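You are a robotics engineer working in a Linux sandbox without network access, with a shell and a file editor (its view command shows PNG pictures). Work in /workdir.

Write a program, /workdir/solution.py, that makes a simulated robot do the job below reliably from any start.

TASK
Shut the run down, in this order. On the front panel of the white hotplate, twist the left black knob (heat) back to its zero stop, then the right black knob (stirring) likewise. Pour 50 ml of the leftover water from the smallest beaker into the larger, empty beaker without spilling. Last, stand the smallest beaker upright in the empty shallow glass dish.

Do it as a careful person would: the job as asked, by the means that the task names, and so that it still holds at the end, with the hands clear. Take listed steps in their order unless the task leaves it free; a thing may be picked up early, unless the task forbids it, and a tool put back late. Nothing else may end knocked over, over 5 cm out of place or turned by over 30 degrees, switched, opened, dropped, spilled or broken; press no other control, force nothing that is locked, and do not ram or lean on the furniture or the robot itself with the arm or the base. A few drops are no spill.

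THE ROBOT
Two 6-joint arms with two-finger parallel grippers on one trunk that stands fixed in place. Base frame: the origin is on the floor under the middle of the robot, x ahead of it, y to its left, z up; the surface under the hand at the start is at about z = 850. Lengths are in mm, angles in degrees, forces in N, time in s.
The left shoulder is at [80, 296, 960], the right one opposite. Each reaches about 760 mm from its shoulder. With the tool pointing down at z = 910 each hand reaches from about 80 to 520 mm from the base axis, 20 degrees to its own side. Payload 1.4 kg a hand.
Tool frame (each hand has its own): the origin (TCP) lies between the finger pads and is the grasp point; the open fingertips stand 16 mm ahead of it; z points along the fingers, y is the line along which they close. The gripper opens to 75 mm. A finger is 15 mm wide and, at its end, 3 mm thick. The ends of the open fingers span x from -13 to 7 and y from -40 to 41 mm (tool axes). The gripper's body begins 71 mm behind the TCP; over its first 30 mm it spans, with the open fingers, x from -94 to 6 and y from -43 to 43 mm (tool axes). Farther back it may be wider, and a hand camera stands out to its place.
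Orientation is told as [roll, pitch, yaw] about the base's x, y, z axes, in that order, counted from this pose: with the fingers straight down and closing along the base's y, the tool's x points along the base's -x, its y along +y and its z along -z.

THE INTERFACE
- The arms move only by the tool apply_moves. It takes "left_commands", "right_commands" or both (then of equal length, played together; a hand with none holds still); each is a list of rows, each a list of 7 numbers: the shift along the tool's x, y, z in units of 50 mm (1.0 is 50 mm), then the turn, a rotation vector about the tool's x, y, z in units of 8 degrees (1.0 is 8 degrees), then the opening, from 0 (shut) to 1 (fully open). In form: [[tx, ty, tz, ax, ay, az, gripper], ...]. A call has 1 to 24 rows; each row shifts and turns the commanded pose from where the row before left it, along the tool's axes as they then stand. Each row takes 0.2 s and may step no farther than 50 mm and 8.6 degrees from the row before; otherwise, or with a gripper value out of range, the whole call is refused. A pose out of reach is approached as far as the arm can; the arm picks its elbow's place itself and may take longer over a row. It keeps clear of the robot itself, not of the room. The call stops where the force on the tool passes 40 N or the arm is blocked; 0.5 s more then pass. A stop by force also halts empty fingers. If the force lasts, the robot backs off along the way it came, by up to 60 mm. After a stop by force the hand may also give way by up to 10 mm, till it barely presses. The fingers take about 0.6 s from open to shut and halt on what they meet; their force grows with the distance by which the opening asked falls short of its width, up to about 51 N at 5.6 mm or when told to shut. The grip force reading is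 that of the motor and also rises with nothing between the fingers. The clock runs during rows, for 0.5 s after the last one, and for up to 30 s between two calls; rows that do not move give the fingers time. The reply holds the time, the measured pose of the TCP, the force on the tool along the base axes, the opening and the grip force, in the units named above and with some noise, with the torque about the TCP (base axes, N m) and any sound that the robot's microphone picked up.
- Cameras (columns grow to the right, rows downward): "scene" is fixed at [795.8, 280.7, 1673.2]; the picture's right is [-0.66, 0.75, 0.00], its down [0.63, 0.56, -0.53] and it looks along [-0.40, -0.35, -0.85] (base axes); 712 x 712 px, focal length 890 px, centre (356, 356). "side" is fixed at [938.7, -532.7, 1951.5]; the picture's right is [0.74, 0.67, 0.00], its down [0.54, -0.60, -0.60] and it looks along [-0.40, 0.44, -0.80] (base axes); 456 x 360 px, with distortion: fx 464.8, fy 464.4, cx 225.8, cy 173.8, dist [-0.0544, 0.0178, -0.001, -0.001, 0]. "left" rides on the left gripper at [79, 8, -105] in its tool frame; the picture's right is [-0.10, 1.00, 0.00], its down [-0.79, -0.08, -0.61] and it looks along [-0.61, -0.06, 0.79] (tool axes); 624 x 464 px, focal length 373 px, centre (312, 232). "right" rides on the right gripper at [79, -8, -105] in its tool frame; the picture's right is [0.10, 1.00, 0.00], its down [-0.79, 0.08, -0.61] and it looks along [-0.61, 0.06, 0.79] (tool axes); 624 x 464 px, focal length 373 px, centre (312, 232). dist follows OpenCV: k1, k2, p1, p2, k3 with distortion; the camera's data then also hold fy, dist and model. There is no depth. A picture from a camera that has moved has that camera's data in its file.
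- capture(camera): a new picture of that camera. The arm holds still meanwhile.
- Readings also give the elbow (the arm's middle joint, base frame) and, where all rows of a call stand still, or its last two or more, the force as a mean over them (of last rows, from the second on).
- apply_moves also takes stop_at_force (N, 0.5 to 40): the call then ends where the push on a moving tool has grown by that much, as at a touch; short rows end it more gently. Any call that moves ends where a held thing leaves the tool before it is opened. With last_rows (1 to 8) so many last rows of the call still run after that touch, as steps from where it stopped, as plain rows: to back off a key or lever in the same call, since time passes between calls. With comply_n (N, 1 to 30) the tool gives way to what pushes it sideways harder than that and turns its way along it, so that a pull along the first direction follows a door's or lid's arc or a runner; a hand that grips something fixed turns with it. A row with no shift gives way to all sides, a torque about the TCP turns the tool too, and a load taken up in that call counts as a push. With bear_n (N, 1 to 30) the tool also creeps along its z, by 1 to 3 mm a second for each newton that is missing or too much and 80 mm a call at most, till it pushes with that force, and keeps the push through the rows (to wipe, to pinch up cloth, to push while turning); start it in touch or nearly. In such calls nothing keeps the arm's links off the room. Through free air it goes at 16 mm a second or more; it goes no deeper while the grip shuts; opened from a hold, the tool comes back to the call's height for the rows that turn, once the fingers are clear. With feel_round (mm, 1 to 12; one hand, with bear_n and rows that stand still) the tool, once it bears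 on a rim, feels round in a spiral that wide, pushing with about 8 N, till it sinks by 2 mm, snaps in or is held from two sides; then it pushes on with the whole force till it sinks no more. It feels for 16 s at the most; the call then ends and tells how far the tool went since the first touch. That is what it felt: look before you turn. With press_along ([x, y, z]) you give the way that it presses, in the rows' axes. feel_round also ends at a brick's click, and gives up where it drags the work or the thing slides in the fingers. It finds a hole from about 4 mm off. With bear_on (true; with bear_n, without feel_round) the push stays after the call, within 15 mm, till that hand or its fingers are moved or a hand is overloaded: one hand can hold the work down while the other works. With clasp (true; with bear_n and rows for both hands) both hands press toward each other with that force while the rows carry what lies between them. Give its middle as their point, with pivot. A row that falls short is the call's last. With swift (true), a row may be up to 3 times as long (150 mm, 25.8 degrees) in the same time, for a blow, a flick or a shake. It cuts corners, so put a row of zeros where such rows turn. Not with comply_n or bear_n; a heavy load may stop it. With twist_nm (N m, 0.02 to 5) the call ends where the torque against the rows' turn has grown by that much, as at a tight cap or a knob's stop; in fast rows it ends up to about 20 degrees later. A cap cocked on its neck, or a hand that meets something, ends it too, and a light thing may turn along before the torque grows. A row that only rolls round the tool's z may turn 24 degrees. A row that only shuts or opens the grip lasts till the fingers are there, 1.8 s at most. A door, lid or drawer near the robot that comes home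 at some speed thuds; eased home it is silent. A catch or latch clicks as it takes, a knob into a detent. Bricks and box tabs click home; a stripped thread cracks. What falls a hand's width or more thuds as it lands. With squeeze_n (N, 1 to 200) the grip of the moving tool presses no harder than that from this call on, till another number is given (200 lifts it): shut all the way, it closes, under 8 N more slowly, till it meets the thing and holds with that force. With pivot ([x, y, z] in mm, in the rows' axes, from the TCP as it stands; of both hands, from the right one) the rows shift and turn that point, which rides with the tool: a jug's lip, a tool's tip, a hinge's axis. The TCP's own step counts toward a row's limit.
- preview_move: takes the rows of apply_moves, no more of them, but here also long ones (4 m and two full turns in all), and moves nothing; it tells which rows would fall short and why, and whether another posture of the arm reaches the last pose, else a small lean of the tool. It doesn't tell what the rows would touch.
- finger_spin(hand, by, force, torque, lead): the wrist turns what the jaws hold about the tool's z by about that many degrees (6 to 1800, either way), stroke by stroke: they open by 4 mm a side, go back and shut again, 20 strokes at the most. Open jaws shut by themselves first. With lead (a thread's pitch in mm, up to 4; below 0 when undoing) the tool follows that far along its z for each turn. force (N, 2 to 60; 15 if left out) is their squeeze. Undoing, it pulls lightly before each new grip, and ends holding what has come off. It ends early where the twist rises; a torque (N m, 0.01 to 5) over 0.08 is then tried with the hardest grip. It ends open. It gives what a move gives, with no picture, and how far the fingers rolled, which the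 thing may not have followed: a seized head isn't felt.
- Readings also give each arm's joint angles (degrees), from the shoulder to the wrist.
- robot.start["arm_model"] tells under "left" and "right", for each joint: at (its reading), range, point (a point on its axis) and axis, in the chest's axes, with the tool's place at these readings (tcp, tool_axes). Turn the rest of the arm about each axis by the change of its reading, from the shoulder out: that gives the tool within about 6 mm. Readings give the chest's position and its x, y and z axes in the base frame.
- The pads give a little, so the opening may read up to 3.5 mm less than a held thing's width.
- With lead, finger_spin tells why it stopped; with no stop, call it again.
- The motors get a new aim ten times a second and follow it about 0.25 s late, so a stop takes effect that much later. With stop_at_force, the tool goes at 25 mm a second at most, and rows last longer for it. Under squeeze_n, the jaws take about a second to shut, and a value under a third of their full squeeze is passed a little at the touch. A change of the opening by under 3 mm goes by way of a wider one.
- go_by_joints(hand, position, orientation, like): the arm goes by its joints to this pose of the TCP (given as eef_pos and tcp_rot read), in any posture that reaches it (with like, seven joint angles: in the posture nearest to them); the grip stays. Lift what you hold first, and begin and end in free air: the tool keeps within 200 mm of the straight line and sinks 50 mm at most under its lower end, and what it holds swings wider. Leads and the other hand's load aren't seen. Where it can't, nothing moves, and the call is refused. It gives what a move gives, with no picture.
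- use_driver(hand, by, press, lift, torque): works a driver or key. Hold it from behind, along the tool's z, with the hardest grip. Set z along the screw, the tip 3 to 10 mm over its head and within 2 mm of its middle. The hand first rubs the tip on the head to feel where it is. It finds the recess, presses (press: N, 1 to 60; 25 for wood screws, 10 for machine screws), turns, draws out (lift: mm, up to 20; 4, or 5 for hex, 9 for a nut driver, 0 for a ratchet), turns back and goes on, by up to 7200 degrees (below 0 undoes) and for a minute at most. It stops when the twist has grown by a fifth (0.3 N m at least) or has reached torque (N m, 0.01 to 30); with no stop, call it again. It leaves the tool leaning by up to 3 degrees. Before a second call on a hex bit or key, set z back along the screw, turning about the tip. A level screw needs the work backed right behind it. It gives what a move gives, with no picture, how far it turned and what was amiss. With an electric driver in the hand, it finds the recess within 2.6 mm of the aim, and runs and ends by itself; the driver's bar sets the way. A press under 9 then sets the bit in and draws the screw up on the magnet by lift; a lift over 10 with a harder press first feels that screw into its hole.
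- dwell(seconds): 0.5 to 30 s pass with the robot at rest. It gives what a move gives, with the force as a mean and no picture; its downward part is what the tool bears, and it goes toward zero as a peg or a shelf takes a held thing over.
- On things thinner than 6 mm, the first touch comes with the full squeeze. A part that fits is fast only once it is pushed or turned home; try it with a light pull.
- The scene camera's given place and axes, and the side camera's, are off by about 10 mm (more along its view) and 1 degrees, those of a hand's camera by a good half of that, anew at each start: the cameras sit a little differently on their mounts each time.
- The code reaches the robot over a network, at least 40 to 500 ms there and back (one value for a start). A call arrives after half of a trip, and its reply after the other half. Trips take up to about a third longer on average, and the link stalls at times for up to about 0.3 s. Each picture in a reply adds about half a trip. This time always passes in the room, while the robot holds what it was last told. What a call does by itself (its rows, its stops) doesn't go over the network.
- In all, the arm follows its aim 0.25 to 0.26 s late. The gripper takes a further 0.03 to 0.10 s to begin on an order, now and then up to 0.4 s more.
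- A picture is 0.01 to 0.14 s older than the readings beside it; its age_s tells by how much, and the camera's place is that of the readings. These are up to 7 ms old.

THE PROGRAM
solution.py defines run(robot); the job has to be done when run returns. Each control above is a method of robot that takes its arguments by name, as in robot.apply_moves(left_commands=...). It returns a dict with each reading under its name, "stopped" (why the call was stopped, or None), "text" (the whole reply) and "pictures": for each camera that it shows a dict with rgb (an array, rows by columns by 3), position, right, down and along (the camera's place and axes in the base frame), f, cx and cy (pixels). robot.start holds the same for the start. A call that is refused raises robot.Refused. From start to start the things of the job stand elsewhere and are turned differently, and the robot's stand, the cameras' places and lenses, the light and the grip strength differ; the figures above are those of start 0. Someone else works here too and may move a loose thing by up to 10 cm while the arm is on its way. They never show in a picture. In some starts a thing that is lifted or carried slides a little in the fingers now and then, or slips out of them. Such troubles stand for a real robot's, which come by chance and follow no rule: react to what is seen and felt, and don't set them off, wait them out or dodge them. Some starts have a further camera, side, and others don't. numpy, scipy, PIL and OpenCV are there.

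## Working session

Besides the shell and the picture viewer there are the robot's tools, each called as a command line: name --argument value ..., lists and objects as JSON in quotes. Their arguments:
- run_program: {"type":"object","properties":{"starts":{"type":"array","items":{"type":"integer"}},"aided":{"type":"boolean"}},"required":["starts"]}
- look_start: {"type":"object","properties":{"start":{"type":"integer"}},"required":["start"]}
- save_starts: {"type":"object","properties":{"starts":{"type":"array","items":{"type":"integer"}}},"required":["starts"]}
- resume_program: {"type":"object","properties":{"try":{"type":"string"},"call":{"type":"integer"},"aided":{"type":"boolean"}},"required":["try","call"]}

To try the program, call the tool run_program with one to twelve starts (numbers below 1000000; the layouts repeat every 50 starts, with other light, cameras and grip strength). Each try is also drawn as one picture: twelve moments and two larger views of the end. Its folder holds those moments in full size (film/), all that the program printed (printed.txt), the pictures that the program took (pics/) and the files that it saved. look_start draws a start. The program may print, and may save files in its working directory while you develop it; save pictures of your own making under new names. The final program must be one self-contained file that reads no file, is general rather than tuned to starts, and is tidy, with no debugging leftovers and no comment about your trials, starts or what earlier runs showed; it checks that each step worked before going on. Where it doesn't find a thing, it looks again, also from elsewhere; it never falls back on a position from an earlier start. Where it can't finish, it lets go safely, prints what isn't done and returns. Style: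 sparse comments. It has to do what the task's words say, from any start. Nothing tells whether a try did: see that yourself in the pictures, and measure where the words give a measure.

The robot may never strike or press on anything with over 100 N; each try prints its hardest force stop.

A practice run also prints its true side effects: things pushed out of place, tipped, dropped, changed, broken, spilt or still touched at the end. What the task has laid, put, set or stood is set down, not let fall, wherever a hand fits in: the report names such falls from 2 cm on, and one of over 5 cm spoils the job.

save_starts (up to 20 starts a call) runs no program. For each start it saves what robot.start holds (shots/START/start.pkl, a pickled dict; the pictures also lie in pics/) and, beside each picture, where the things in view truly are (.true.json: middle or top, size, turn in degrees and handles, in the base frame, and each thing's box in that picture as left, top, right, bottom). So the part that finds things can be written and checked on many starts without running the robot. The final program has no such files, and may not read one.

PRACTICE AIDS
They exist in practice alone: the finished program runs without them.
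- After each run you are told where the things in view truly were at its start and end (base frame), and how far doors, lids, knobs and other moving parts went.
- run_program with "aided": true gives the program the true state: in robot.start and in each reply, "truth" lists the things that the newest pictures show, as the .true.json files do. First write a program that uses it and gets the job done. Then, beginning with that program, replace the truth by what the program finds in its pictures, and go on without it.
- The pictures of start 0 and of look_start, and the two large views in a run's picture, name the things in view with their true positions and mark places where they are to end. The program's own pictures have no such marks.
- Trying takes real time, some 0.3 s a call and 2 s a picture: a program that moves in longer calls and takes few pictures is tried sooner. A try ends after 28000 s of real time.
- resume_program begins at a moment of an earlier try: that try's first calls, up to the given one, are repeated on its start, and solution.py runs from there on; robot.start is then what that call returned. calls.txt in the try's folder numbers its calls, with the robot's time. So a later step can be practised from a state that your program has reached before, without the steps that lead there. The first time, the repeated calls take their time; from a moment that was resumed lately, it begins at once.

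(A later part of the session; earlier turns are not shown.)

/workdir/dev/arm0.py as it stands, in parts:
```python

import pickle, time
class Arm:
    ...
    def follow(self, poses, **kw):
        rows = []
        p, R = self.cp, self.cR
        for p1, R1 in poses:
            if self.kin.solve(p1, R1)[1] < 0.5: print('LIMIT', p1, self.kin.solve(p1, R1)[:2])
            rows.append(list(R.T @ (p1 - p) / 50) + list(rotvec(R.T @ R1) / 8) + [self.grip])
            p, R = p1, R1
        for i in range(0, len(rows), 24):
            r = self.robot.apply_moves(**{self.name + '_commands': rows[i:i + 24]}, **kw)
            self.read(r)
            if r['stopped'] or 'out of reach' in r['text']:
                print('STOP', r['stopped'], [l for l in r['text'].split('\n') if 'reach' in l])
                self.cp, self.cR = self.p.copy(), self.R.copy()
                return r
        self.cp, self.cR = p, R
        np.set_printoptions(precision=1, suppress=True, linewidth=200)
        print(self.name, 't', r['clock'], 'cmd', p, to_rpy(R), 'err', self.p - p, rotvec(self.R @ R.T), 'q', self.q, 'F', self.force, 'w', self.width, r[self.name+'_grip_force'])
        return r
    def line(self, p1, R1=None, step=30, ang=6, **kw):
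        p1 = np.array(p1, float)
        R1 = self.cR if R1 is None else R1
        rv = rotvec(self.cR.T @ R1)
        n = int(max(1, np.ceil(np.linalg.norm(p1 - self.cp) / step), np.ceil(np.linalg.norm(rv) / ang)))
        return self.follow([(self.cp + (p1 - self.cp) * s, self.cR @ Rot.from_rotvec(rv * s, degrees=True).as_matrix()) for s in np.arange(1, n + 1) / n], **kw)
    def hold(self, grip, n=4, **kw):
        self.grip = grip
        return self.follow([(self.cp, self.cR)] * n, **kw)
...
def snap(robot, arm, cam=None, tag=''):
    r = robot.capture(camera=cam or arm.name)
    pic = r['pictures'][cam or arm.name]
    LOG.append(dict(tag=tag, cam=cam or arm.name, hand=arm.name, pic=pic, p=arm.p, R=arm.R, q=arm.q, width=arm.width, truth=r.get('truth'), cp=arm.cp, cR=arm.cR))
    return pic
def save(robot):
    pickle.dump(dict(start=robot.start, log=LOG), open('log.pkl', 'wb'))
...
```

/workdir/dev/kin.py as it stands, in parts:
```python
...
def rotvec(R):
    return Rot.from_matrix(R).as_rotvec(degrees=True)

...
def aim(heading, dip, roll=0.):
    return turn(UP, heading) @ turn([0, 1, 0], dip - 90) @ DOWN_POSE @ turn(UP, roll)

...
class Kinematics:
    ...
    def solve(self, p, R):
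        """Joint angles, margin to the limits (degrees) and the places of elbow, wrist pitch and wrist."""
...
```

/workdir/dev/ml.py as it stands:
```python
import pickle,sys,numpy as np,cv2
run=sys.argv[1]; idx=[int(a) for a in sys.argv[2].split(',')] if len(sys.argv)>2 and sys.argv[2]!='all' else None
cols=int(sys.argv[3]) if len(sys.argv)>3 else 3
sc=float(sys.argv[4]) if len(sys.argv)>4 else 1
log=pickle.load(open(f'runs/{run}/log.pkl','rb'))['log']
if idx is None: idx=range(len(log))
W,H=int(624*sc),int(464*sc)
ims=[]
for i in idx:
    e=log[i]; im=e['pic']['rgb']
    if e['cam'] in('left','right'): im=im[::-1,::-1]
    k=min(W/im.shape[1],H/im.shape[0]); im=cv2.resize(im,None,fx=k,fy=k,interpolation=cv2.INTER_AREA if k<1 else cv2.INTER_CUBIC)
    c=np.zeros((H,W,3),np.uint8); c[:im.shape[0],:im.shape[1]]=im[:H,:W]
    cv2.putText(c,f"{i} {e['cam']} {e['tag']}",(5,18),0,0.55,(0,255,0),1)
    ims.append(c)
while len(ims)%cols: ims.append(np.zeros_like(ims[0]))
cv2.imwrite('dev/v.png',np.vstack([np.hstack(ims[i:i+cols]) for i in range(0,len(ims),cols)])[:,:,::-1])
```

resume_program --try "004_start0" --call 40 --aided true

```text
start 0: the program ran to its end; ended at 96 s after 63 calls; force stops 0; side effects: none; picture: runs/005_start0/film.png
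truly, at the start (base frame, mm): heat knob middle [664.0, 138.0, 922.0], turned to 90.0 degrees (shut 0.0, open 280.0); stirring speed knob middle [664.0, 92.0, 922.0], turned to 90.0 degrees (shut 0.0, open 280.0); small beaker middle [510.0, -155.0, 886.0], turned -95.0 degrees; medium beaker middle [529.0, -276.0, 898.0], turned 82.0 degrees; petri dish middle [511.0, -29.0, 857.0], turned 8.0 degrees; purge tube connector middle [732.0, 115.0, 1019.0], turned -90.0 degrees; hotplate stirrer middle [758.0, 115.0, 1051.0], turned -90.0 degrees; paper strip middle [798.0, -368.0, 850.0], its own corners [[768.0, -96.0, 850.0], [769.0, -640.0, 850.0], [827.0, -640.0, 850.0], [826.0, -96.0, 850.0]], 100% lying open; purge tube middle [765.0, 162.0, 1036.0]; cell stand middle [800.0, 118.0, 953.0], turned -90.0 degrees; glass cell middle [811.0, 108.0, 988.0], turned -90.0 degrees; vent tube middle [802.0, 198.0, 1028.0]; cell cap middle [798.0, 115.0, 1024.0], turned -90.0 degrees
truly, at the end (base frame, mm): heat knob middle [664.0, 138.0, 922.0], turned to 90.0 degrees (shut 0.0, open 280.0); stirring speed knob middle [664.0, 92.0, 922.0], turned to 90.0 degrees (shut 0.0, open 280.0); small beaker middle [512.0, -151.0, 886.0], turned -95.0 degrees; medium beaker middle [529.0, -276.0, 898.0], turned 82.0 degrees; petri dish middle [511.0, -29.0, 857.0], turned 8.0 degrees; purge tube connector middle [732.0, 115.0, 1019.0], turned -90.0 degrees; paper strip middle [798.0, -368.0, 850.0], its own corners [[768.0, -96.0, 850.0], [769.0, -640.0, 850.0], [827.0, -640.0, 850.0], [826.0, -96.0, 850.0]], 100% lying open; purge tube middle [765.0, 162.0, 1036.0]; cell cap middle [798.0, 115.0, 1024.0], turned -90.0 degrees; vent tube middle [802.0, 198.0, 1028.0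]; hotplate stirrer middle [758.0, 115.0, 1051.0], turned -90.0 degrees; glass cell middle [811.0, 108.0, 988.0], turned -90.0 degrees; cell stand middle [800.0, 118.0, 953.0], turned -90.0 degrees; boss head clamp middle [841.0, 181.0, 1122.0], slid to -20.0 (shut -40.0, open 60.0)
truly, parts that move: heat knob turns from 0 (shut) to 280 (open) degrees: 90 at the start, 90 to 90 on the way, 90 at the end; stirring speed knob turns from 0 (shut) to 280 (open) degrees: 90 at the start, 90 to 90 on the way, 90 at the end; boss head clamp slides from -40 (shut) to 60 (open) mm: -20 at the start, -20 to -20 on the way, -20 at the end; clamp thumb screw turns from 0 (shut) to 180 (open) degrees: 0 at the start, 0 to 0 on the way, 0 at the end
 'centre': [528.0, -319.0, 989.0], 'size': [56.0, 54.0, 71.0], 'yaw': -96.0, 'tilt': 1, 'foot_top_z': [953.0, 1025.0]} [529.0, -276.0, 898.0]
right t 86.8 cmd [ 502.9 -155.3 1008.2] [  0.3 -50.4  17.8] err [-3.  -2.8 -6.8] [-0.7  1.7  0.1] q [ 17.7   8.8 101.3  21.3  89.6  -0.3] F [-6.9 -2.9 -3.8] w 53.3 18.9
back {'name': 'small beaker', 'centre': [506.0, -153.0, 992.0], 'size': [56.0, 54.0, 71.0], 'yaw': -95.0, 'tilt': 1, 'foot_top_z': [956.0, 1028.0]} [529.0, -276.0, 898.0]
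right t 88.6 cmd [ 502.9 -155.3  903.2] [  0.3 -50.4  17.8] err [-0.8 -2.5 -0.7] [-0.5  1.1  0.1] q [ 17.7  15.4 117.1  -1.8  89.6  -0.2] F [1.1 0.2 1.8] w 53.3 19.2
low {'name': 'small beaker', 'centre': [508.0, -152.0, 894.0], 'size': [56.0, 54.0, 71.0], 'yaw': -95.0, 'tilt': 1, 'foot_top_z': [858.0, 930.0]} [529.0, -276.0, 898.0]
right t 89.9 cmd [ 502.9 -155.3  891.2] [  0.3 -50.4  17.8] err [ 1.6 -1.   2.9] [-0.2  0.3  0.1] q [ 17.8  16.6 118.3  -4.9  89.7  -0.2] F [-0.5 -1.2  2.3] w 53.3 18.8
down {'name': 'small beaker', 'centre': [511.0, -151.0, 886.0], 'size': [56.0, 54.0, 71.0], 'yaw': -95.0, 'tilt': 2, 'foot_top_z': [849.0, 923.0]} [529.0, -276.0, 898.0]
right t 91.5 cmd [ 502.9 -155.3  891.2] [  0.3 -50.4  17.8] err [ 1.7 -1.3  2.8] [-0.2  0.3  0. ] q [ 17.8  16.6 118.3  -4.9  89.7  -0.2] F [ 0.5 -0.2  1.5] w 75.0 0.1
open {'name': 'small beaker', 'centre': [512.0, -151.0, 886.0], 'size': [56.0, 54.0, 71.0], 'yaw': -95.0, 'tilt': 0, 'foot_top_z': [850.0, 921.0]} [529.0, -276.0, 898.0]
right t 93.0 cmd [ 417.3 -183.   898.2] [  0.3 -50.4  17.8] err [ 5.7 -0.2  0.9] [-0.1 -0.1 -0.1] q [ 17.8  -1.6 138.5  -7.5  89.8  -0.1] F [ 5.7  1.  -0.1] w 75.0 0.0
away {'name': 'small beaker', 'centre': [512.0, -151.0, 886.0], 'size': [56.0, 54.0, 71.0], 'yaw': -95.0, 'tilt': 0, 'foot_top_z': [850.0, 921.0]} [529.0, -276.0, 898.0]
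right t 94.5 cmd [ 420. -280.  895.] [  0. -50.   3.] err [ 3.4 -0.3 -1.5] [-0.3  0.2 -0.4] q [  3.4  -4.4 142.2  -7.6  90.8   0.3] F [ 0.1 -0.6 -2.3] w 75.0 0.1
medium {'name': 'small beaker', 'centre': [512.0, -151.0, 886.0], 'size': [56.0, 54.0, 71.0], 'yaw': -95.0, 'tilt': 0, 'foot_top_z': [850.0, 921.0]} [529.0, -276.0, 898.0]
right t 95.6 cmd [ 470. -280.  885.] [  0. -48.   3.] err [-0.7 -0.8 -1.3] [-0.3  0.1 -0.3] q [  2.8   7.4 131.3  -6.5  90.2  -0.1] F [-2.9 -0.6  2.8] w 75.0 0.1
medium {'name': 'small beaker', 'centre': [512.0, -151.0, 886.0], 'size': [56.0, 54.0, 71.0], 'yaw': -95.0, 'tilt': 0, 'foot_top_z': [850.0, 921.0]} [529.0, -276.0, 898.0]
```

```bash
cd /workdir; grep -v '^\[\]' runs/005_start0/printed.txt | sed -e "s/'name': 'small beaker', //; s/'size': \[56.0, 54.0, 71.0\], //" | cut -c1-170 | head -44; python3 dev/ml.py 005_start0 1,3,7,9,11,12,13,15,19,21,22,29
```

```text
at {'centre': [510.0, -155.0, 886.0], 'yaw': -95.0, 'tilt': 0, 'foot_top_z': [850.0, 921.0]} [529.0, -276.0, 898.0]
right t 36.6 cmd [ 502.9 -155.3  893.2] [  0.3 -50.4  17.8] err [0.5 0.2 0. ] [-0.1  0.1  0. ] q [ 18.   16.5 118.9  -5.8  89.9   0.1] F [-2.9 -0.6  0.7] w 53.6 20.3
held {'centre': [508.0, -149.0, 886.0], 'yaw': -96.0, 'tilt': 0, 'foot_top_z': [850.0, 921.0]} [529.0, -276.0, 898.0]
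right t 37.8 cmd [ 502.9 -155.3  923.2] [  0.3 -50.4  17.8] err [ -5.6  -2.6 -18.7] [-1.  3.  0.] q [ 17.9  15.1 115.7   2.   89.9   0.1] F [ 0.1  0.5 -4.8] w 53.6 19.7
lifted {'centre': [501.0, -152.0, 895.0], 'yaw': -96.0, 'tilt': 3, 'foot_top_z': [857.0, 932.0]} [529.0, -276.0, 898.0]
right t 39.5 cmd [ 502.9 -155.3 1008.2] [  0.3 -50.4  17.8] err [ -3.5  -1.8 -18.3] [-1.   2.9  0. ] q [ 18.   10.  101.6  21.1  89.8   0. ] F [-2.  -0.7 -4.9] w 53.6 20.
right t 41.9 cmd [ 525.8 -320.3 1003.2] [  0.3 -50.4  17.8] err [-4.  -0.6 -9.4] [-0.5  1.9 -0.6] q [ -7.7  11.2  99.4  23.9  71.3 -17.1] F [-3.9  0.9 -2.1] w 53.6 20.2
0 {'centre': [527.0, -321.0, 985.0], 'yaw': -97.0, 'tilt': 2, 'foot_top_z': [948.0, 1022.0]} [529.0, -276.0, 898.0]
right t 43.5 cmd [ 526.3 -329.  1004.2] [-31.4 -39.   40.5] err [ -2.2  -0.5 -13.4] [ 0.3  2.8 -0.3] q [  0.1  11.  100.4  23.1  92.8 -29.9] F [ 1.1 -0.3 -1.3] w 53.6 19.
25 flow {'centre': [530.0, -337.0, 982.0], 'yaw': -98.0, 'tilt': 25, 'foot_top_z': [937.0, 1026.0]} [529.0, -276.0, 898.0]
25 {'centre': [530.0, -337.0, 982.0], 'yaw': -98.0, 'tilt': 25, 'foot_top_z': [937.0, 1026.0]} [529.0, -276.0, 898.0]
right t 47.8 cmd [ 526.3 -330.4  998.6] [-40.8 -32.5  46. ] err [ -2.1  -0.5 -12.3] [ 0.4  2.5 -0.1] q [  3.4  10.9 103.8  18.6 101.6 -35.2] F [ 5.3 -0.4  1. ] w 53.6 19.
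35 flow {'centre': [530.0, -341.0, 978.0], 'yaw': -99.0, 'tilt': 35, 'foot_top_z': [931.0, 1025.0]} [529.0, -276.0, 898.0]
35 {'centre': [530.0, -341.0, 978.0], 'yaw': -99.0, 'tilt': 35, 'foot_top_z': [931.0, 1025.0]} [529.0, -276.0, 898.0]
right t 52.1 cmd [ 526.3 -330.6  995.2] [-45.  -29.   48.1] err [-2.3 -0.2 -9. ] [ 0.5  2.3 -0. ] q [  5.1  10.9 105.2  16.4 106.  -37.9] F [1.7 0.4 0.1] w 53.6 19.5
40 flow {'centre': [530.0, -343.0, 979.0], 'yaw': -100.0, 'tilt': 39, 'foot_top_z': [931.0, 1026.0]} [529.0, -276.0, 898.0]
40 {'centre': [530.0, -342.0, 978.0], 'yaw': -100.0, 'tilt': 39, 'foot_top_z': [931.0, 1026.0]} [529.0, -276.0, 898.0]
right t 56.4 cmd [ 526.3 -330.5  991.5] [-48.9 -25.4  49.9] err [-2.  -0.3 -5. ] [ 0.7  1.5 -0.3] q [  6.7  11.  107.2  13.2 110.5 -40.5] F [ 0.  -0.1  0.2] w 53.3 19.6
45 flow {'centre': [530.0, -344.0, 980.0], 'yaw': -102.0, 'tilt': 44, 'foot_top_z': [932.0, 1028.0]} [529.0, -276.0, 898.0]
45 {'centre': [530.0, -344.0, 980.0], 'yaw': -101.0, 'tilt': 44, 'foot_top_z': [932.0, 1027.0]} [529.0, -276.0, 898.0]
right t 60.7 cmd [ 526.3 -330.1  987.8] [-52.5 -21.7  51.4] err [-2.5  0.2 -6.6] [ 0.6  2.  -0.1] q [  8.4  11.8 109.1  10.1 114.8 -43.6] F [-1.  -1.2  0.6] w 53.3 19.6
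50 flow {'centre': [529.0, -344.0, 975.0], 'yaw': -102.0, 'tilt': 49, 'foot_top_z': [928.0, 1022.0]} [529.0, -276.0, 898.0]
50 {'centre': [530.0, -344.0, 975.0], 'yaw': -102.0, 'tilt': 49, 'foot_top_z': [928.0, 1022.0]} [529.0, -276.0, 898.0]
right t 65.0 cmd [ 526.3 -329.4  984.3] [-56.  -17.9  52.6] err [-1.9 -0.5 -6.9] [ 0.5  1.8 -0.1] q [  9.9  12.8 111.1   5.9 119.1 -47. ] F [-1.1  0.2 -0.2] w 53.3 19.7
55 flow {'centre': [530.0, -346.0, 972.0], 'yaw': -104.0, 'tilt': 54, 'foot_top_z': [926.0, 1019.0]} [529.0, -276.0, 898.0]
55 {'centre': [530.0, -346.0, 972.0], 'yaw': -104.0, 'tilt': 54, 'foot_top_z': [926.0, 1019.0]} [529.0, -276.0, 898.0]
right t 69.3 cmd [ 526.2 -328.3  981.8] [-59.3 -14.1  53.5] err [-0.4 -0.1 -4.9] [ 0.6  1.1 -0.1] q [ 11.3  13.7 112.9   1.4 123.3 -50.6] F [-0.5 -0.4  1.6] w 53.3 19.2
60 flow {'centre': [531.0, -346.0, 974.0], 'yaw': -108.0, 'tilt': 59, 'foot_top_z': [927.0, 1020.0]} [529.0, -276.0, 898.0]
60 {'centre': [531.0, -346.0, 973.0], 'yaw': -107.0, 'tilt': 59, 'foot_top_z': [927.0, 1019.0]} [529.0, -276.0, 898.0]
60 {'centre': [531.0, -346.0, 973.0], 'yaw': -107.0, 'tilt': 59, 'foot_top_z': [927.0, 1019.0]} [529.0, -276.0, 898.0]
60 {'centre': [531.0, -346.0, 973.0], 'yaw': -107.0, 'tilt': 59, 'foot_top_z': [927.0, 1019.0]} [529.0, -276.0, 898.0]
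right t 73.8 cmd [ 526.2 -326.9  985.3] [-62.6 -10.2  54.2] err [ 0.8 -0.2 -3.8] [0.4 1.1 0.3] q [ 12.7  14.4 113.9  -2.  127.1 -55. ] F [ 0.4 -0.9  2.5] w 53.3 19.5
65 flow {'centre': [532.0, -345.0, 980.0], 'yaw': -111.0, 'tilt': 64, 'foot_top_z': [935.0, 1024.0]} [529.0, -276.0, 898.0]
65 {'centre': [532.0, -345.0, 979.0], 'yaw': -110.0, 'tilt': 64, 'foot_top_z': [934.0, 1024.0]} [529.0, -276.0, 898.0]
right t 78.1 cmd [ 526.1 -325.3  988.6] [-65.7  -6.3  54.6] err [ 1.2 -0.7 -3.2] [0.4 0.8 0.3] q [ 13.9  15.2 115.1  -6.3 130.9 -59.4] F [1.6 0.7 1.2] w 53.3 19.1
70 flow {'centre': [532.0, -346.0, 985.0], 'yaw': -116.0, 'tilt': 69, 'foot_top_z': [942.0, 1028.0]} [529.0, -276.0, 898.0]
70 {'centre': [532.0, -346.0, 985.0], 'yaw': -116.0, 'tilt': 69, 'foot_top_z': [942.0, 1028.0]} [529.0, -276.0, 898.0]
right t 84.2 cmd [ 525.8 -320.3 1003.2] [  0.3 -50.4  17.8] err [-3.9  0.1 -5.5] [-0.6  1.6 -0.2] q [ -7.6  10.9  99.1  24.2  71.1 -17.3] F [-3.8  1.5 -2.1] w 53.3 18.4
back {'centre': [528.0, -319.0, 989.0], 'yaw': -96.0, 'tilt': 1, 'foot_top_z': [953.0, 1025.0]} [529.0, -276.0, 898.0]
back {'centre': [528.0, -319.0, 989.0], 'yaw': -96.0, 'tilt': 1, 'foot_top_z': [953.0, 1025.0]} [529.0, -276.0, 898.0]
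right t 86.8 cmd [ 502.9 -155.3 1008.2] [  0.3 -50.4  17.8] err [-3.  -2.8 -6.8] [-0.7  1.7  0.1] q [ 17.7   8.8 101.3  21.3  89.6  -0.3] F [-6.9 -2.9 -3.8] w 53.3 18.9
back {'centre': [506.0, -153.0, 992.0], 'yaw': -95.0, 'tilt': 1, 'foot_top_z': [956.0, 1028.0]} [529.0, -276.0, 898.0]
right t 88.6 cmd [ 502.9 -155.3  903.2] [  0.3 -50.4  17.8] err [-0.8 -2.5 -0.7] [-0.5  1.1  0.1] q [ 17.7  15.4 117.1  -1.8  89.6  -0.2] F [1.1 0.2 1.8] w 53.3 19.2
low {'centre': [508.0, -152.0, 894.0], 'yaw': -95.0, 'tilt': 1, 'foot_top_z': [858.0, 930.0]} [529.0, -276.0, 898.0]
```

View /workdir/dev/v.png

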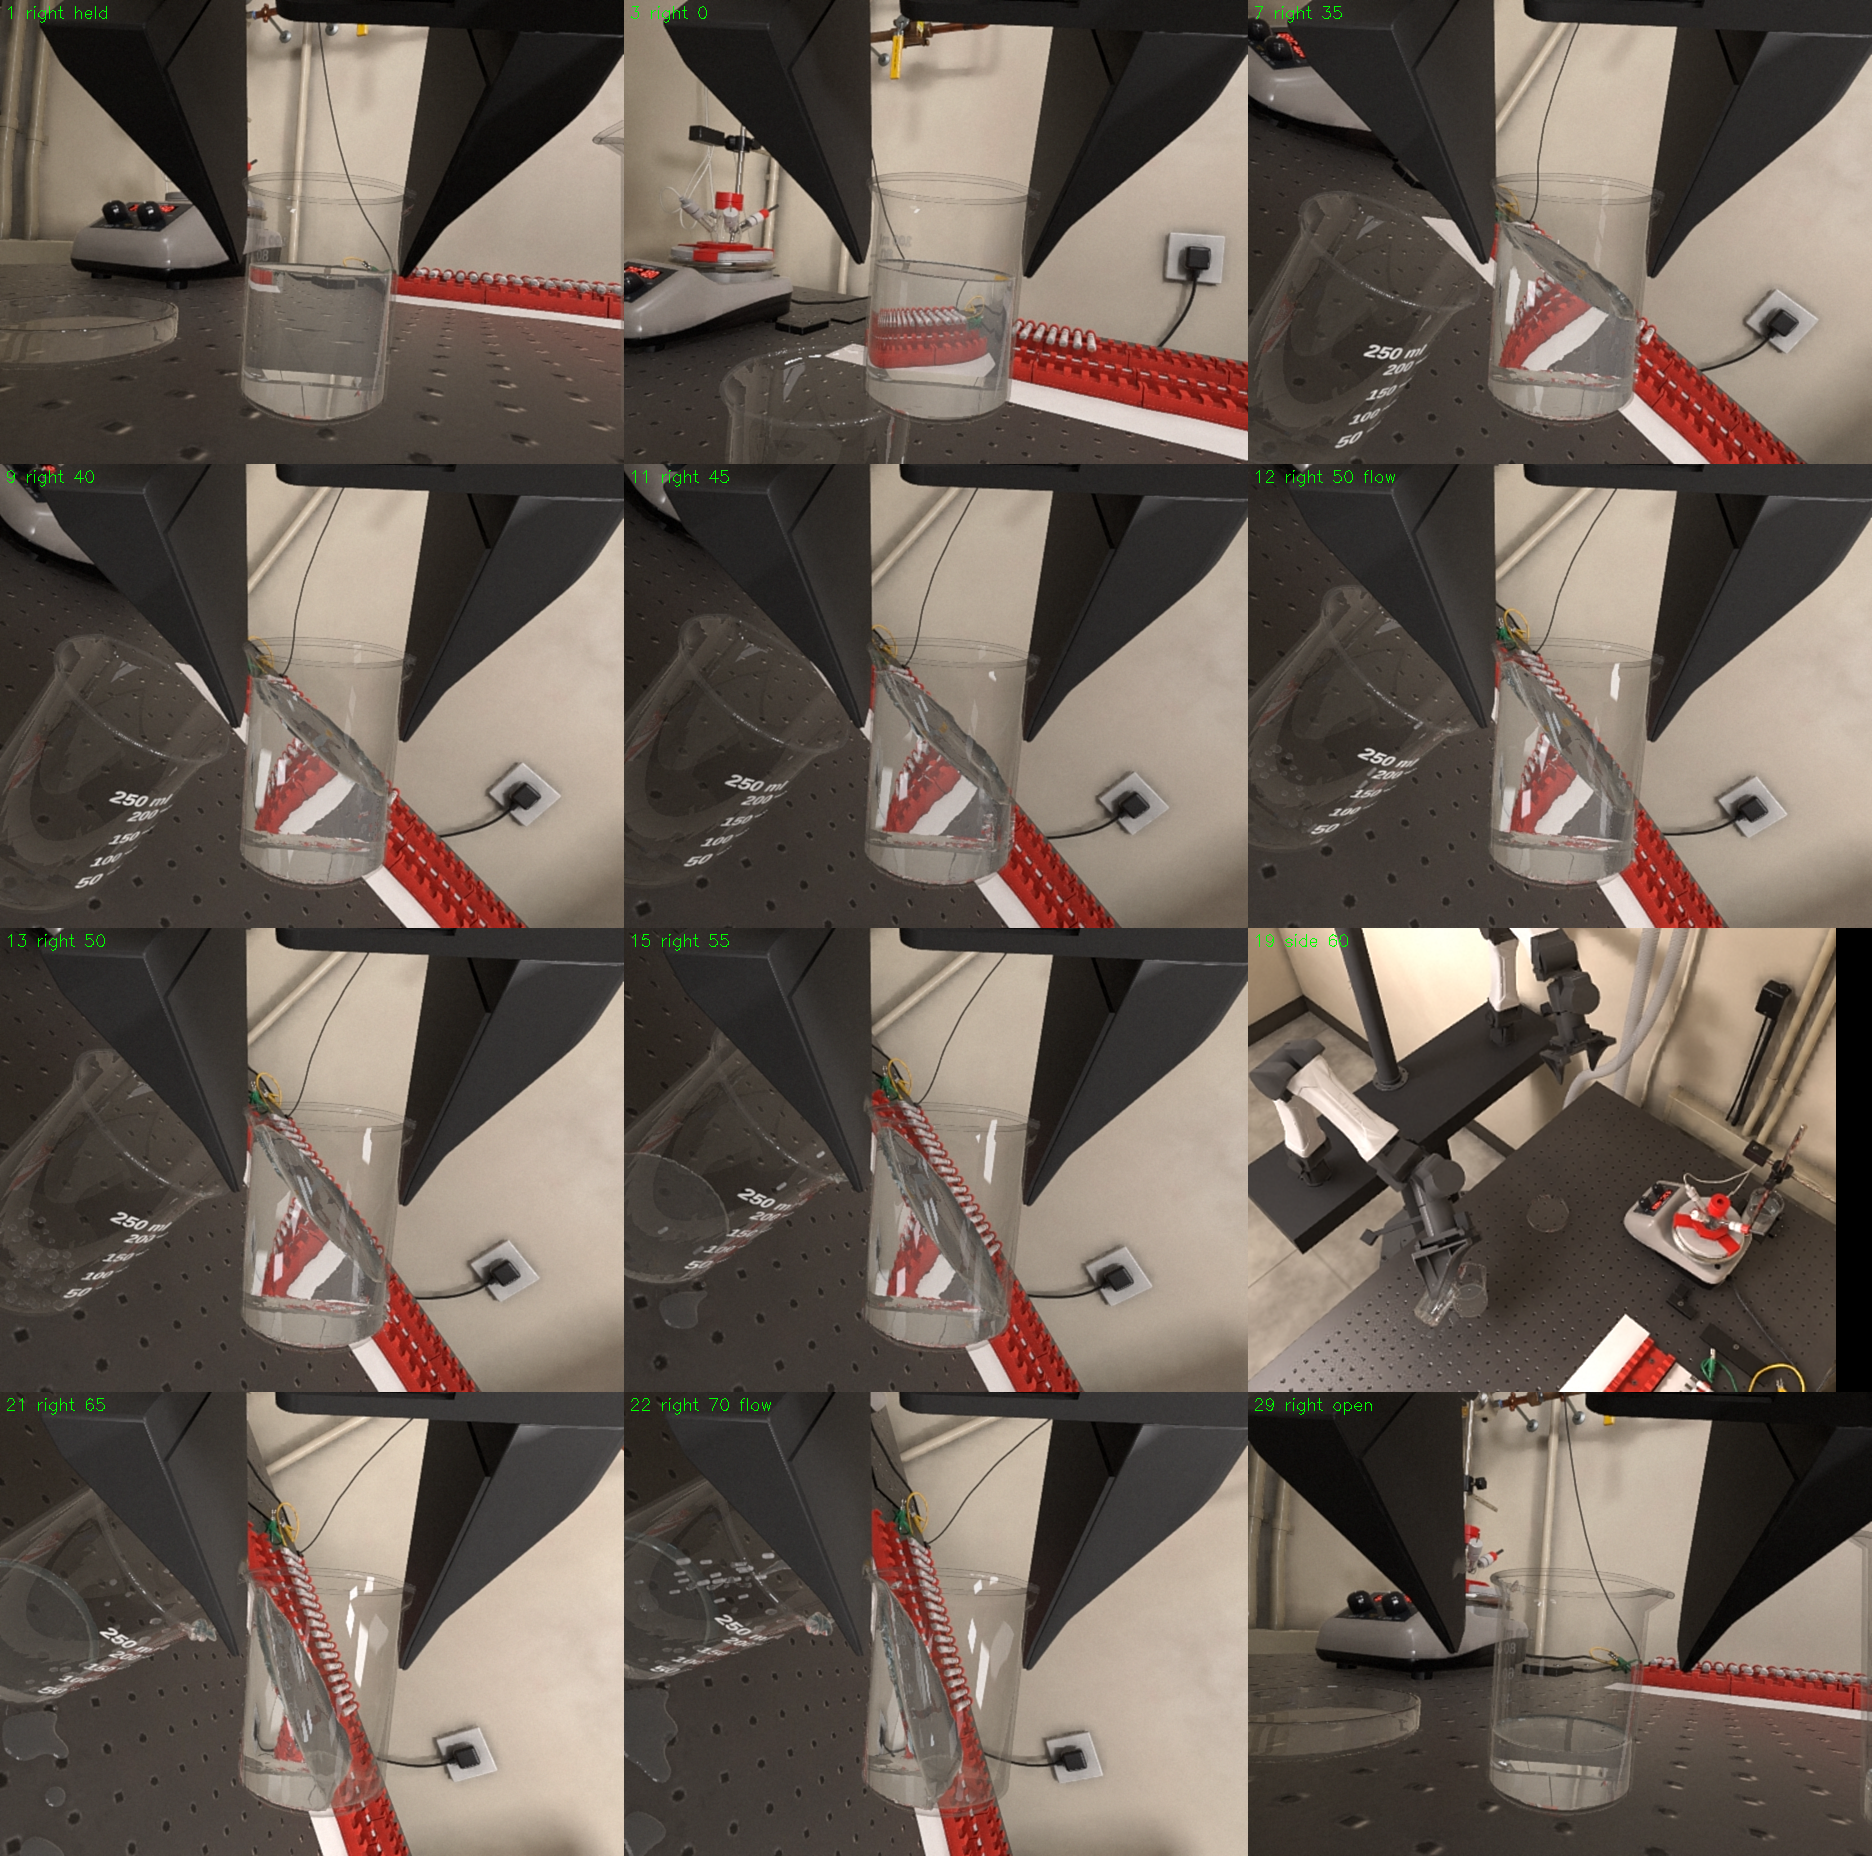

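```bash
cd /workdir; cat > dev/z.py <<'E'
import pickle,sys,numpy as np,cv2
run=sys.argv[1]; log=pickle.load(open(f'runs/{run}/log.pkl','rb'))['log']
ims=[]
for spec in sys.argv[3:]:
    i,x0,y0,w,h,g=[float(a) for a in spec.split(',')]
    e=log[int(i)]; im=e['pic']['rgb']
    if e['cam'] in('left','right'): im=im[::-1,::-1]
    im=im[int(y0):int(y0+h),int(x0):int(x0+w)]
    k=600/max(w,h); im=cv2.resize(im,None,fx=k,fy=k,interpolation=cv2.INTER_CUBIC)
    im=(255*np.clip((im/255.)**(1/g),0,1)).astype(np.uint8)
    c=np.zeros((600,600,3),np.uint8); c[:im.shape[0],:im.shape[1]]=im[:600,:600]
    cv2.putText(c,f"{int(i)} {e['cam']} {e['tag']}",(5,18),0,0.55,(0,255,0),1); ims.append(c)
cols=int(sys.argv[2])
while len(ims)%cols: ims.append(np.zeros_like(ims[0]))
cv2.imwrite('dev/v.png',np.vstack([np.hstack(ims[i:i+cols]) for i in range(0,len(ims),cols)])[:,:,::-1])
E
python3 dev/z.py 005_start0 3 14,0,130,330,330,1.5 16,0,130,330,330,1.5 22,0,130,330,330,1.5 18,0,100,260,260,1.2 25,0,100,260,260,1.2 32,140,60,400,400,1.3
```

```text
(no output)
```

View /workdir/dev/v.png

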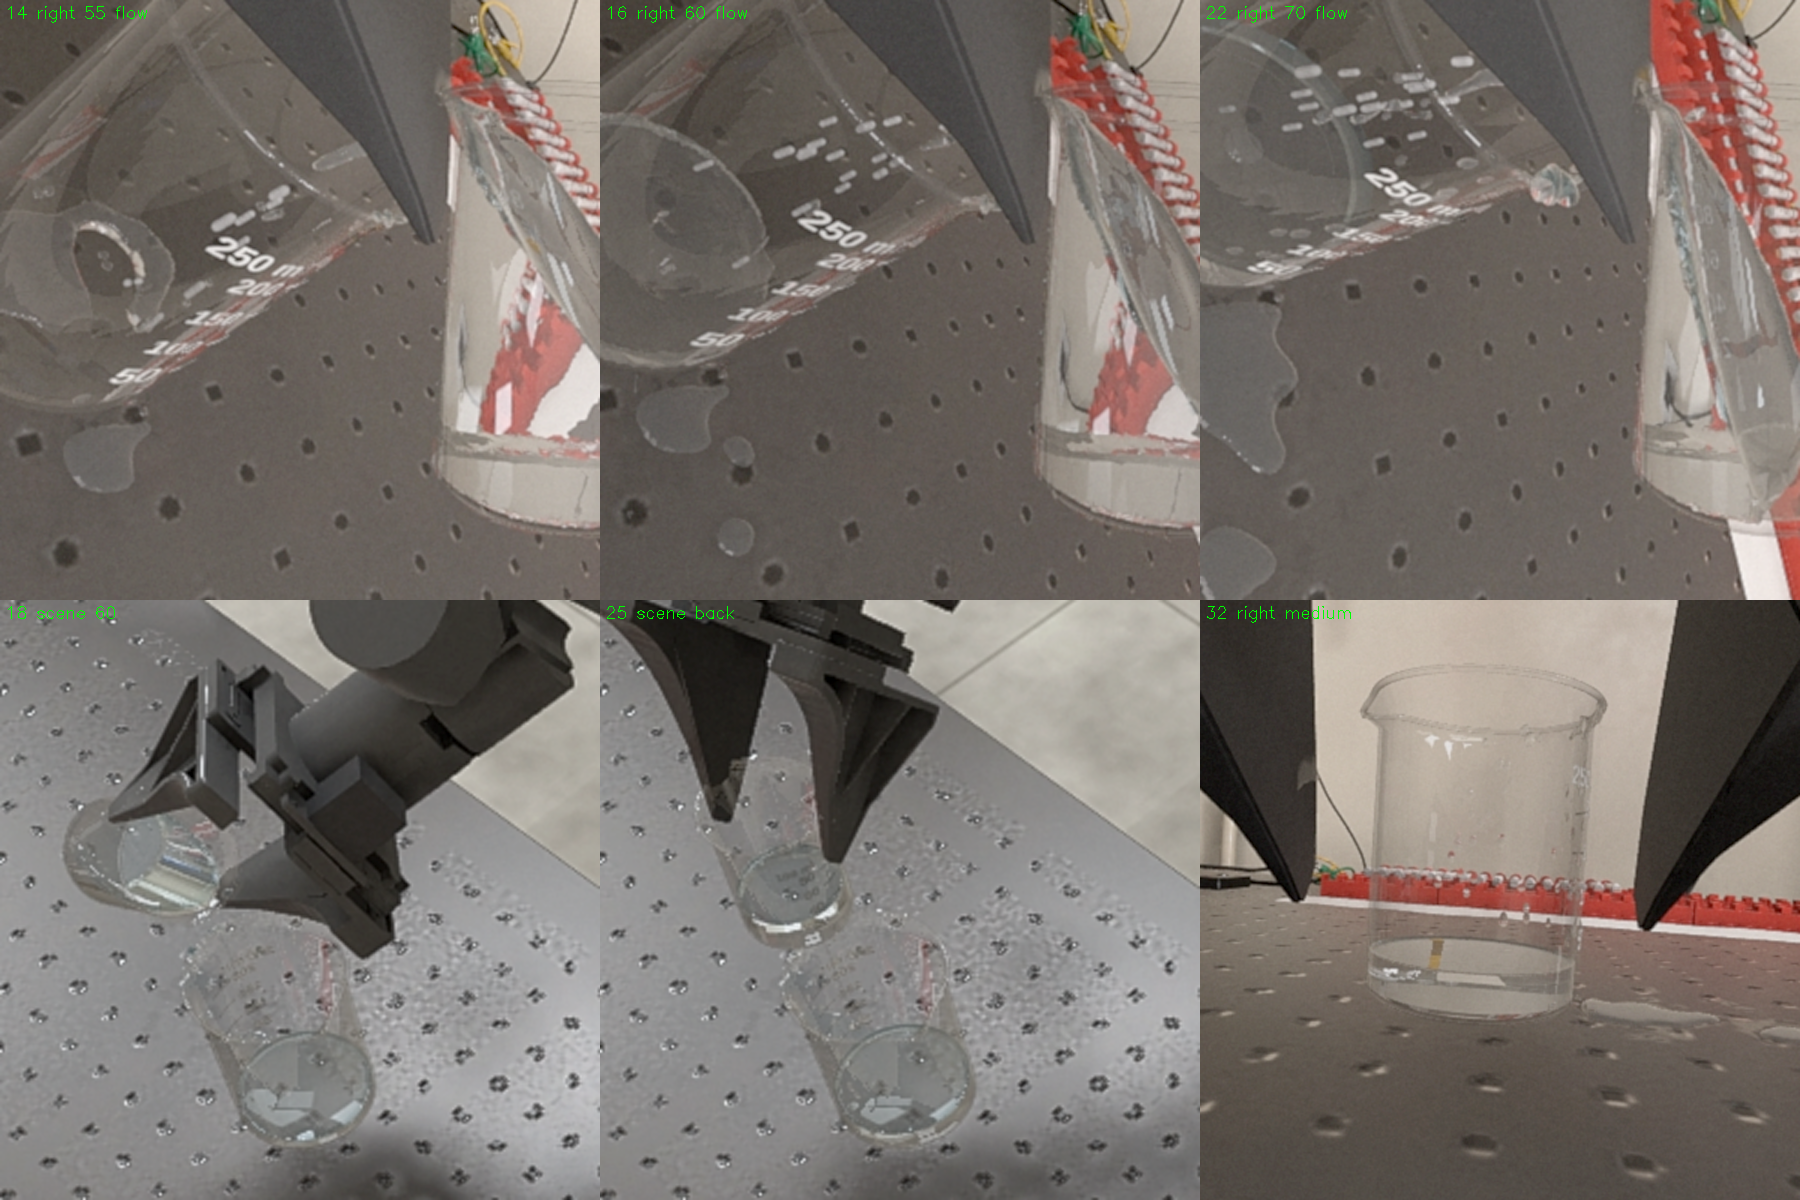

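```bash
cd /workdir; sed -i "s/^        print(self.name, 't'/        if VERB: print(self.name, 't'/; s/^import pickle, time/import pickle, time\nVERB = True/" dev/arm0.py; cat > dev/e4.py <<'E'

VERB = False
def run(robot):
    L, Rt = Arm(robot, 'left'), Arm(robot, 'right')
    rng = np.random.default_rng(int(L.p[0] * 10))
    home = {}
    for a in (L, Rt):
        a.line(a.cp * [1, 1, 0] + [0, 0, 990]); snap(robot, a, tag='up')
    home = {'left': (np.array([330, 210, 1060.]), aim(-18, 55)), 'right': (np.array([330, -300, 1060.]), aim(0, 55))}
    for a in (L, Rt): a.line(*home[a.name])
    for a in (L, Rt):
        sg = 1 if a.name == 'left' else -1
        a.line([430, 60 * sg, 1060], aim(-33 * sg if sg < 0 else -33, 30))
        for g in (0., 0.4, 1.):
            a.hold(g); snap(robot, a, tag='fingers')
        n = 0
        while n < 14:
            p = np.array([rng.uniform(370, 520), sg * rng.uniform(-80, 130), rng.uniform(1000, 1080)])
            h = np.degrees(np.arctan2(p[1] - 300 * sg, p[0] - 60))
            R = aim(h + rng.uniform(-35, 35), rng.uniform(35, 80), rng.uniform(-70, 70))
            view = R @ [-0.61, 0, 0.79]
            if view[2] > -0.15: continue
            rv = rotvec(a.cR.T @ R)
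            ok = True
            for s in np.linspace(0.1, 1, 10):
                pp, RR = a.cp + (p - a.cp) * s, a.cR @ Rot.from_rotvec(rv * s, degrees=True).as_matrix()
                q, m, pts = a.kin.solve(pp, RR)
                cam = pp + RR @ [79, 0, -105]
                if m < 3 or cam[2] < 990 or pts[3][1] * sg > 200 or pts[3][1] * sg < -100 or cam[1] * sg > 220 or cam[1] * sg < -130: ok = False
            if not ok: continue
            a.line(p, R); snap(robot, a, tag='cal'); n += 1
        a.line([420, 120 * sg, 1060], aim(-25 * sg, 55))
        a.line(*home[a.name]); snap(robot, a, tag='home')
    snap(robot, a, 'scene')
    save(robot)
E
cat dev/kin.py dev/arm0.py dev/e4.py > solution.py
```

```text
(no output)
```

run_program --starts '[4,12,17,33]' --aided true

```text
start 4: the program ran to its end; ended at 133 s after 83 calls; force stops 0; side effects: none; picture: runs/006_start4/film.png
truly, at the start (base frame, mm): heat knob middle [614.0, 238.0, 922.0], turned to 90.0 degrees (shut 0.0, open 280.0); stirring speed knob middle [614.0, 192.0, 922.0], turned to 90.0 degrees (shut 0.0, open 280.0); small beaker middle [515.0, 14.0, 886.0], turned 37.0 degrees; medium beaker middle [501.0, -197.0, 898.0], turned -64.0 degrees; petri dish middle [384.0, 56.0, 857.0], turned 149.0 degrees; purge tube connector middle [682.0, 215.0, 1019.0], turned -90.0 degrees; hotplate stirrer middle [708.0, 215.0, 1051.0], turned -90.0 degrees; paper strip middle [748.0, -268.0, 850.0], its own corners [[718.0, 4.0, 850.0], [719.0, -540.0, 850.0], [777.0, -540.0, 850.0], [776.0, 4.0, 850.0]], 100% lying open; purge tube middle [715.0, 262.0, 1036.0]; cell stand middle [750.0, 218.0, 953.0], turned -90.0 degrees; glass cell middle [761.0, 208.0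, 988.0], turned -90.0 degrees; vent tube middle [752.0, 298.0, 1028.0]; cell cap middle [748.0, 215.0, 1024.0], turned -90.0 degrees; red lead middle [645.0, -612.0, 852.0]; rinse beaker middle [802.0, 350.0, 895.0], turned -108.0 degrees
truly, at the end (base frame, mm): heat knob middle [614.0, 238.0, 922.0], turned to 90.0 degrees (shut 0.0, open 280.0); stirring speed knob middle [614.0, 192.0, 922.0], turned to 90.0 degrees (shut 0.0, open 280.0); small beaker middle [515.0, 14.0, 886.0], turned 37.0 degrees; medium beaker middle [501.0, -197.0, 898.0], turned -64.0 degrees; petri dish middle [384.0, 56.0, 857.0], turned 149.0 degrees; red crocodile clip middle [571.0, -421.0, 855.0], turned 0.0 degrees; purge tube connector middle [682.0, 215.0, 1019.0], turned -90.0 degrees; purge tube middle [715.0, 262.0, 1036.0]; cell cap middle [748.0, 215.0, 1024.0], turned -90.0 degrees; hotplate stirrer middle [708.0, 215.0, 1051.0], turned -90.0 degrees; glass cell middle [761.0, 208.0, 988.0], turned -90.0 degrees; vent tube middle [752.0, 298.0, 1028.0]; cell stand middle [750.0, 218.0, 953.0], turned -90.0 degrees
truly, parts that move: heat knob turns from 0 (shut) to 280 (open) degrees: 90 at the start, 90 to 90 on the way, 90 at the end; stirring speed knob turns from 0 (shut) to 280 (open) degrees: 90 at the start, 90 to 90 on the way, 90 at the end; boss head clamp slides from -40 (shut) to 60 (open) mm: -20 at the start, -20 to -20 on the way, -20 at the end; clamp thumb screw turns from 0 (shut) to 180 (open) degrees: 0 at the start, 0 to 0 on the way, 0 at the end

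start 12: the program ran to its end; ended at 149 s after 85 calls; force stops 0; side effects: none; picture: runs/006_start12/film.png
truly, at the start (base frame, mm): heat knob middle [664.0, 238.0, 922.0], turned to 90.0 degrees (shut 0.0, open 280.0); stirring speed knob middle [664.0, 192.0, 922.0], turned to 90.0 degrees (shut 0.0, open 280.0); small beaker middle [590.0, 171.0, 886.0], turned 39.0 degrees; medium beaker middle [481.0, -78.0, 898.0], turned -64.0 degrees; petri dish middle [418.0, 180.0, 857.0], turned -175.0 degrees; purge tube connector middle [732.0, 215.0, 1019.0], turned -90.0 degrees; hotplate stirrer middle [758.0, 215.0, 1051.0], turned -90.0 degrees; purge tube middle [765.0, 262.0, 1036.0]; paper strip middle [798.0, -268.0, 850.0], its own corners [[768.0, 4.0, 850.0], [769.0, -540.0, 850.0], [827.0, -540.0, 850.0], [826.0, 4.0, 850.0]], 100% lying open; cell stand middle [800.0, 218.0, 953.0], turned -90.0 degrees; glass cell middle [811.0, 208.0, 988.0], turned -90.0 degrees; vent tube middle [802.0, 298.0, 1028.0]; cell cap middle [798.0, 215.0, 1024.0], turned -90.0 degrees
truly, at the end (base frame, mm): heat knob middle [664.0, 238.0, 922.0], turned to 90.0 degrees (shut 0.0, open 280.0); stirring speed knob middle [664.0, 192.0, 922.0], turned to 90.0 degrees (shut 0.0, open 280.0); small beaker middle [590.0, 171.0, 886.0], turned 39.0 degrees; medium beaker middle [481.0, -78.0, 898.0], turned -64.0 degrees; petri dish middle [418.0, 180.0, 857.0], turned -175.0 degrees; red crocodile clip middle [621.0, -421.0, 855.0], turned 0.0 degrees; purge tube connector middle [732.0, 215.0, 1019.0], turned -90.0 degrees; purge tube middle [765.0, 262.0, 1036.0]
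truly, parts that move: heat knob turns from 0 (shut) to 280 (open) degrees: 90 at the start, 90 to 90 on the way, 90 at the end; stirring speed knob turns from 0 (shut) to 280 (open) degrees: 90 at the start, 90 to 90 on the way, 90 at the end; boss head clamp slides from -40 (shut) to 60 (open) mm: -20 at the start, -20 to -20 on the way, -20 at the end; clamp thumb screw turns from 0 (shut) to 180 (open) degrees: 0 at the start, 0 to 0 on the way, 0 at the end

start 17: the program ran to its end; ended at 121 s after 85 calls; force stops 0; side effects: none; picture: runs/006_start17/film.png
truly, at the start (base frame, mm): heat knob middle [614.0, 188.0, 922.0], turned to 90.0 degrees (shut 0.0, open 280.0); stirring speed knob middle [614.0, 142.0, 922.0], turned to 90.0 degrees (shut 0.0, open 280.0); small beaker middle [522.0, -1.0, 886.0], turned 90.0 degrees; medium beaker middle [484.0, -94.0, 898.0], turned -58.0 degrees; petri dish middle [418.0, 83.0, 857.0], turned -146.0 degrees; purge tube connector middle [682.0, 165.0, 1019.0], turned -90.0 degrees; hotplate stirrer middle [708.0, 165.0, 1051.0], turned -90.0 degrees; paper strip middle [748.0, -318.0, 850.0], its own corners [[718.0, -46.0, 850.0], [719.0, -590.0, 850.0], [777.0, -590.0, 850.0], [776.0, -46.0, 850.0]], 100% lying open; purge tube middle [715.0, 212.0, 1036.0]; cell stand middle [750.0, 168.0, 953.0], turned -90.0 degrees; vent tube connector middle [748.0, 202.0, 1004.0], turned -90.0 degrees; vent tube middle [752.0, 248.0, 1028.0]; glass cell middle [761.0, 158.0, 988.0], turned -90.0 degrees; cell cap middle [748.0, 165.0, 1024.0], turned -90.0 degrees; rinse beaker middle [802.0, 300.0, 895.0], turned -108.0 degrees
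truly, at the end (base frame, mm): heat knob middle [614.0, 188.0, 922.0], turned to 90.0 degrees (shut 0.0, open 280.0); stirring speed knob middle [614.0, 142.0, 922.0], turned to 90.0 degrees (shut 0.0, open 280.0); small beaker middle [522.0, -1.0, 886.0], turned 90.0 degrees; medium beaker middle [484.0, -94.0, 898.0], turned -58.0 degrees; petri dish middle [418.0, 83.0, 857.0], turned -146.0 degrees; purge tube connector middle [682.0, 165.0, 1019.0], turned -90.0 degrees; red crocodile clip middle [571.0, -471.0, 855.0], turned 0.0 degrees; purge tube middle [715.0, 212.0, 1036.0]; hotplate stirrer middle [708.0, 165.0, 1051.0], turned -90.0 degrees; vent tube connector middle [748.0, 202.0, 1004.0], turned -90.0 degrees; cell cap middle [748.0, 165.0, 1024.0], turned -90.0 degrees; vent tube middle [752.0, 248.0, 1028.0]; glass cell middle [761.0, 158.0, 988.0], turned -90.0 degrees; cell stand middle [750.0, 168.0, 953.0], turned -90.0 degrees
truly, parts that move: heat knob turns from 0 (shut) to 280 (open) degrees: 90 at the start, 90 to 90 on the way, 90 at the end; stirring speed knob turns from 0 (shut) to 280 (open) degrees: 90 at the start, 90 to 90 on the way, 90 at the end; boss head clamp slides from -40 (shut) to 60 (open) mm: -20 at the start, -20 to -20 on the way, -20 at the end; clamp thumb screw turns from 0 (shut) to 180 (open) degrees: 0 at the start, 0 to 0 on the way, 0 at the end

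start 33: the program ran to its end; ended at 116 s after 83 calls; force stops 0; side effects: none; picture: runs/006_start33/film.png
truly, at the start (base frame, mm): heat knob middle [714.0, 188.0, 922.0], turned to 90.0 degrees (shut 0.0, open 280.0); stirring speed knob middle [714.0, 142.0, 922.0], turned to 90.0 degrees (shut 0.0, open 280.0); small beaker middle [566.0, 114.0, 886.0], turned -86.0 degrees; medium beaker middle [556.0, -144.0, 898.0], turned 106.0 degrees; petri dish middle [519.0, -9.0, 857.0], turned 118.0 degrees; purge tube connector middle [782.0, 165.0, 1019.0], turned -90.0 degrees; hotplate stirrer middle [808.0, 165.0, 1051.0], turned -90.0 degrees
truly, at the end (base frame, mm): heat knob middle [714.0, 188.0, 922.0], turned to 90.0 degrees (shut 0.0, open 280.0); stirring speed knob middle [714.0, 142.0, 922.0], turned to 90.0 degrees (shut 0.0, open 280.0); small beaker middle [566.0, 114.0, 886.0], turned -86.0 degrees; medium beaker middle [556.0, -144.0, 898.0], turned 106.0 degrees; petri dish middle [519.0, -9.0, 857.0], turned 118.0 degrees; red crocodile clip middle [671.0, -471.0, 855.0], turned 0.0 degrees
truly, parts that move: heat knob turns from 0 (shut) to 280 (open) degrees: 90 at the start, 90 to 90 on the way, 90 at the end; stirring speed knob turns from 0 (shut) to 280 (open) degrees: 90 at the start, 90 to 90 on the way, 90 at the end; boss head clamp slides from -40 (shut) to 60 (open) mm: -20 at the start, -20 to -20 on the way, -20 at the end; clamp thumb screw turns from 0 (shut) to 180 (open) degrees: 0 at the start, 0 to 0 on the way, 0 at the end
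```

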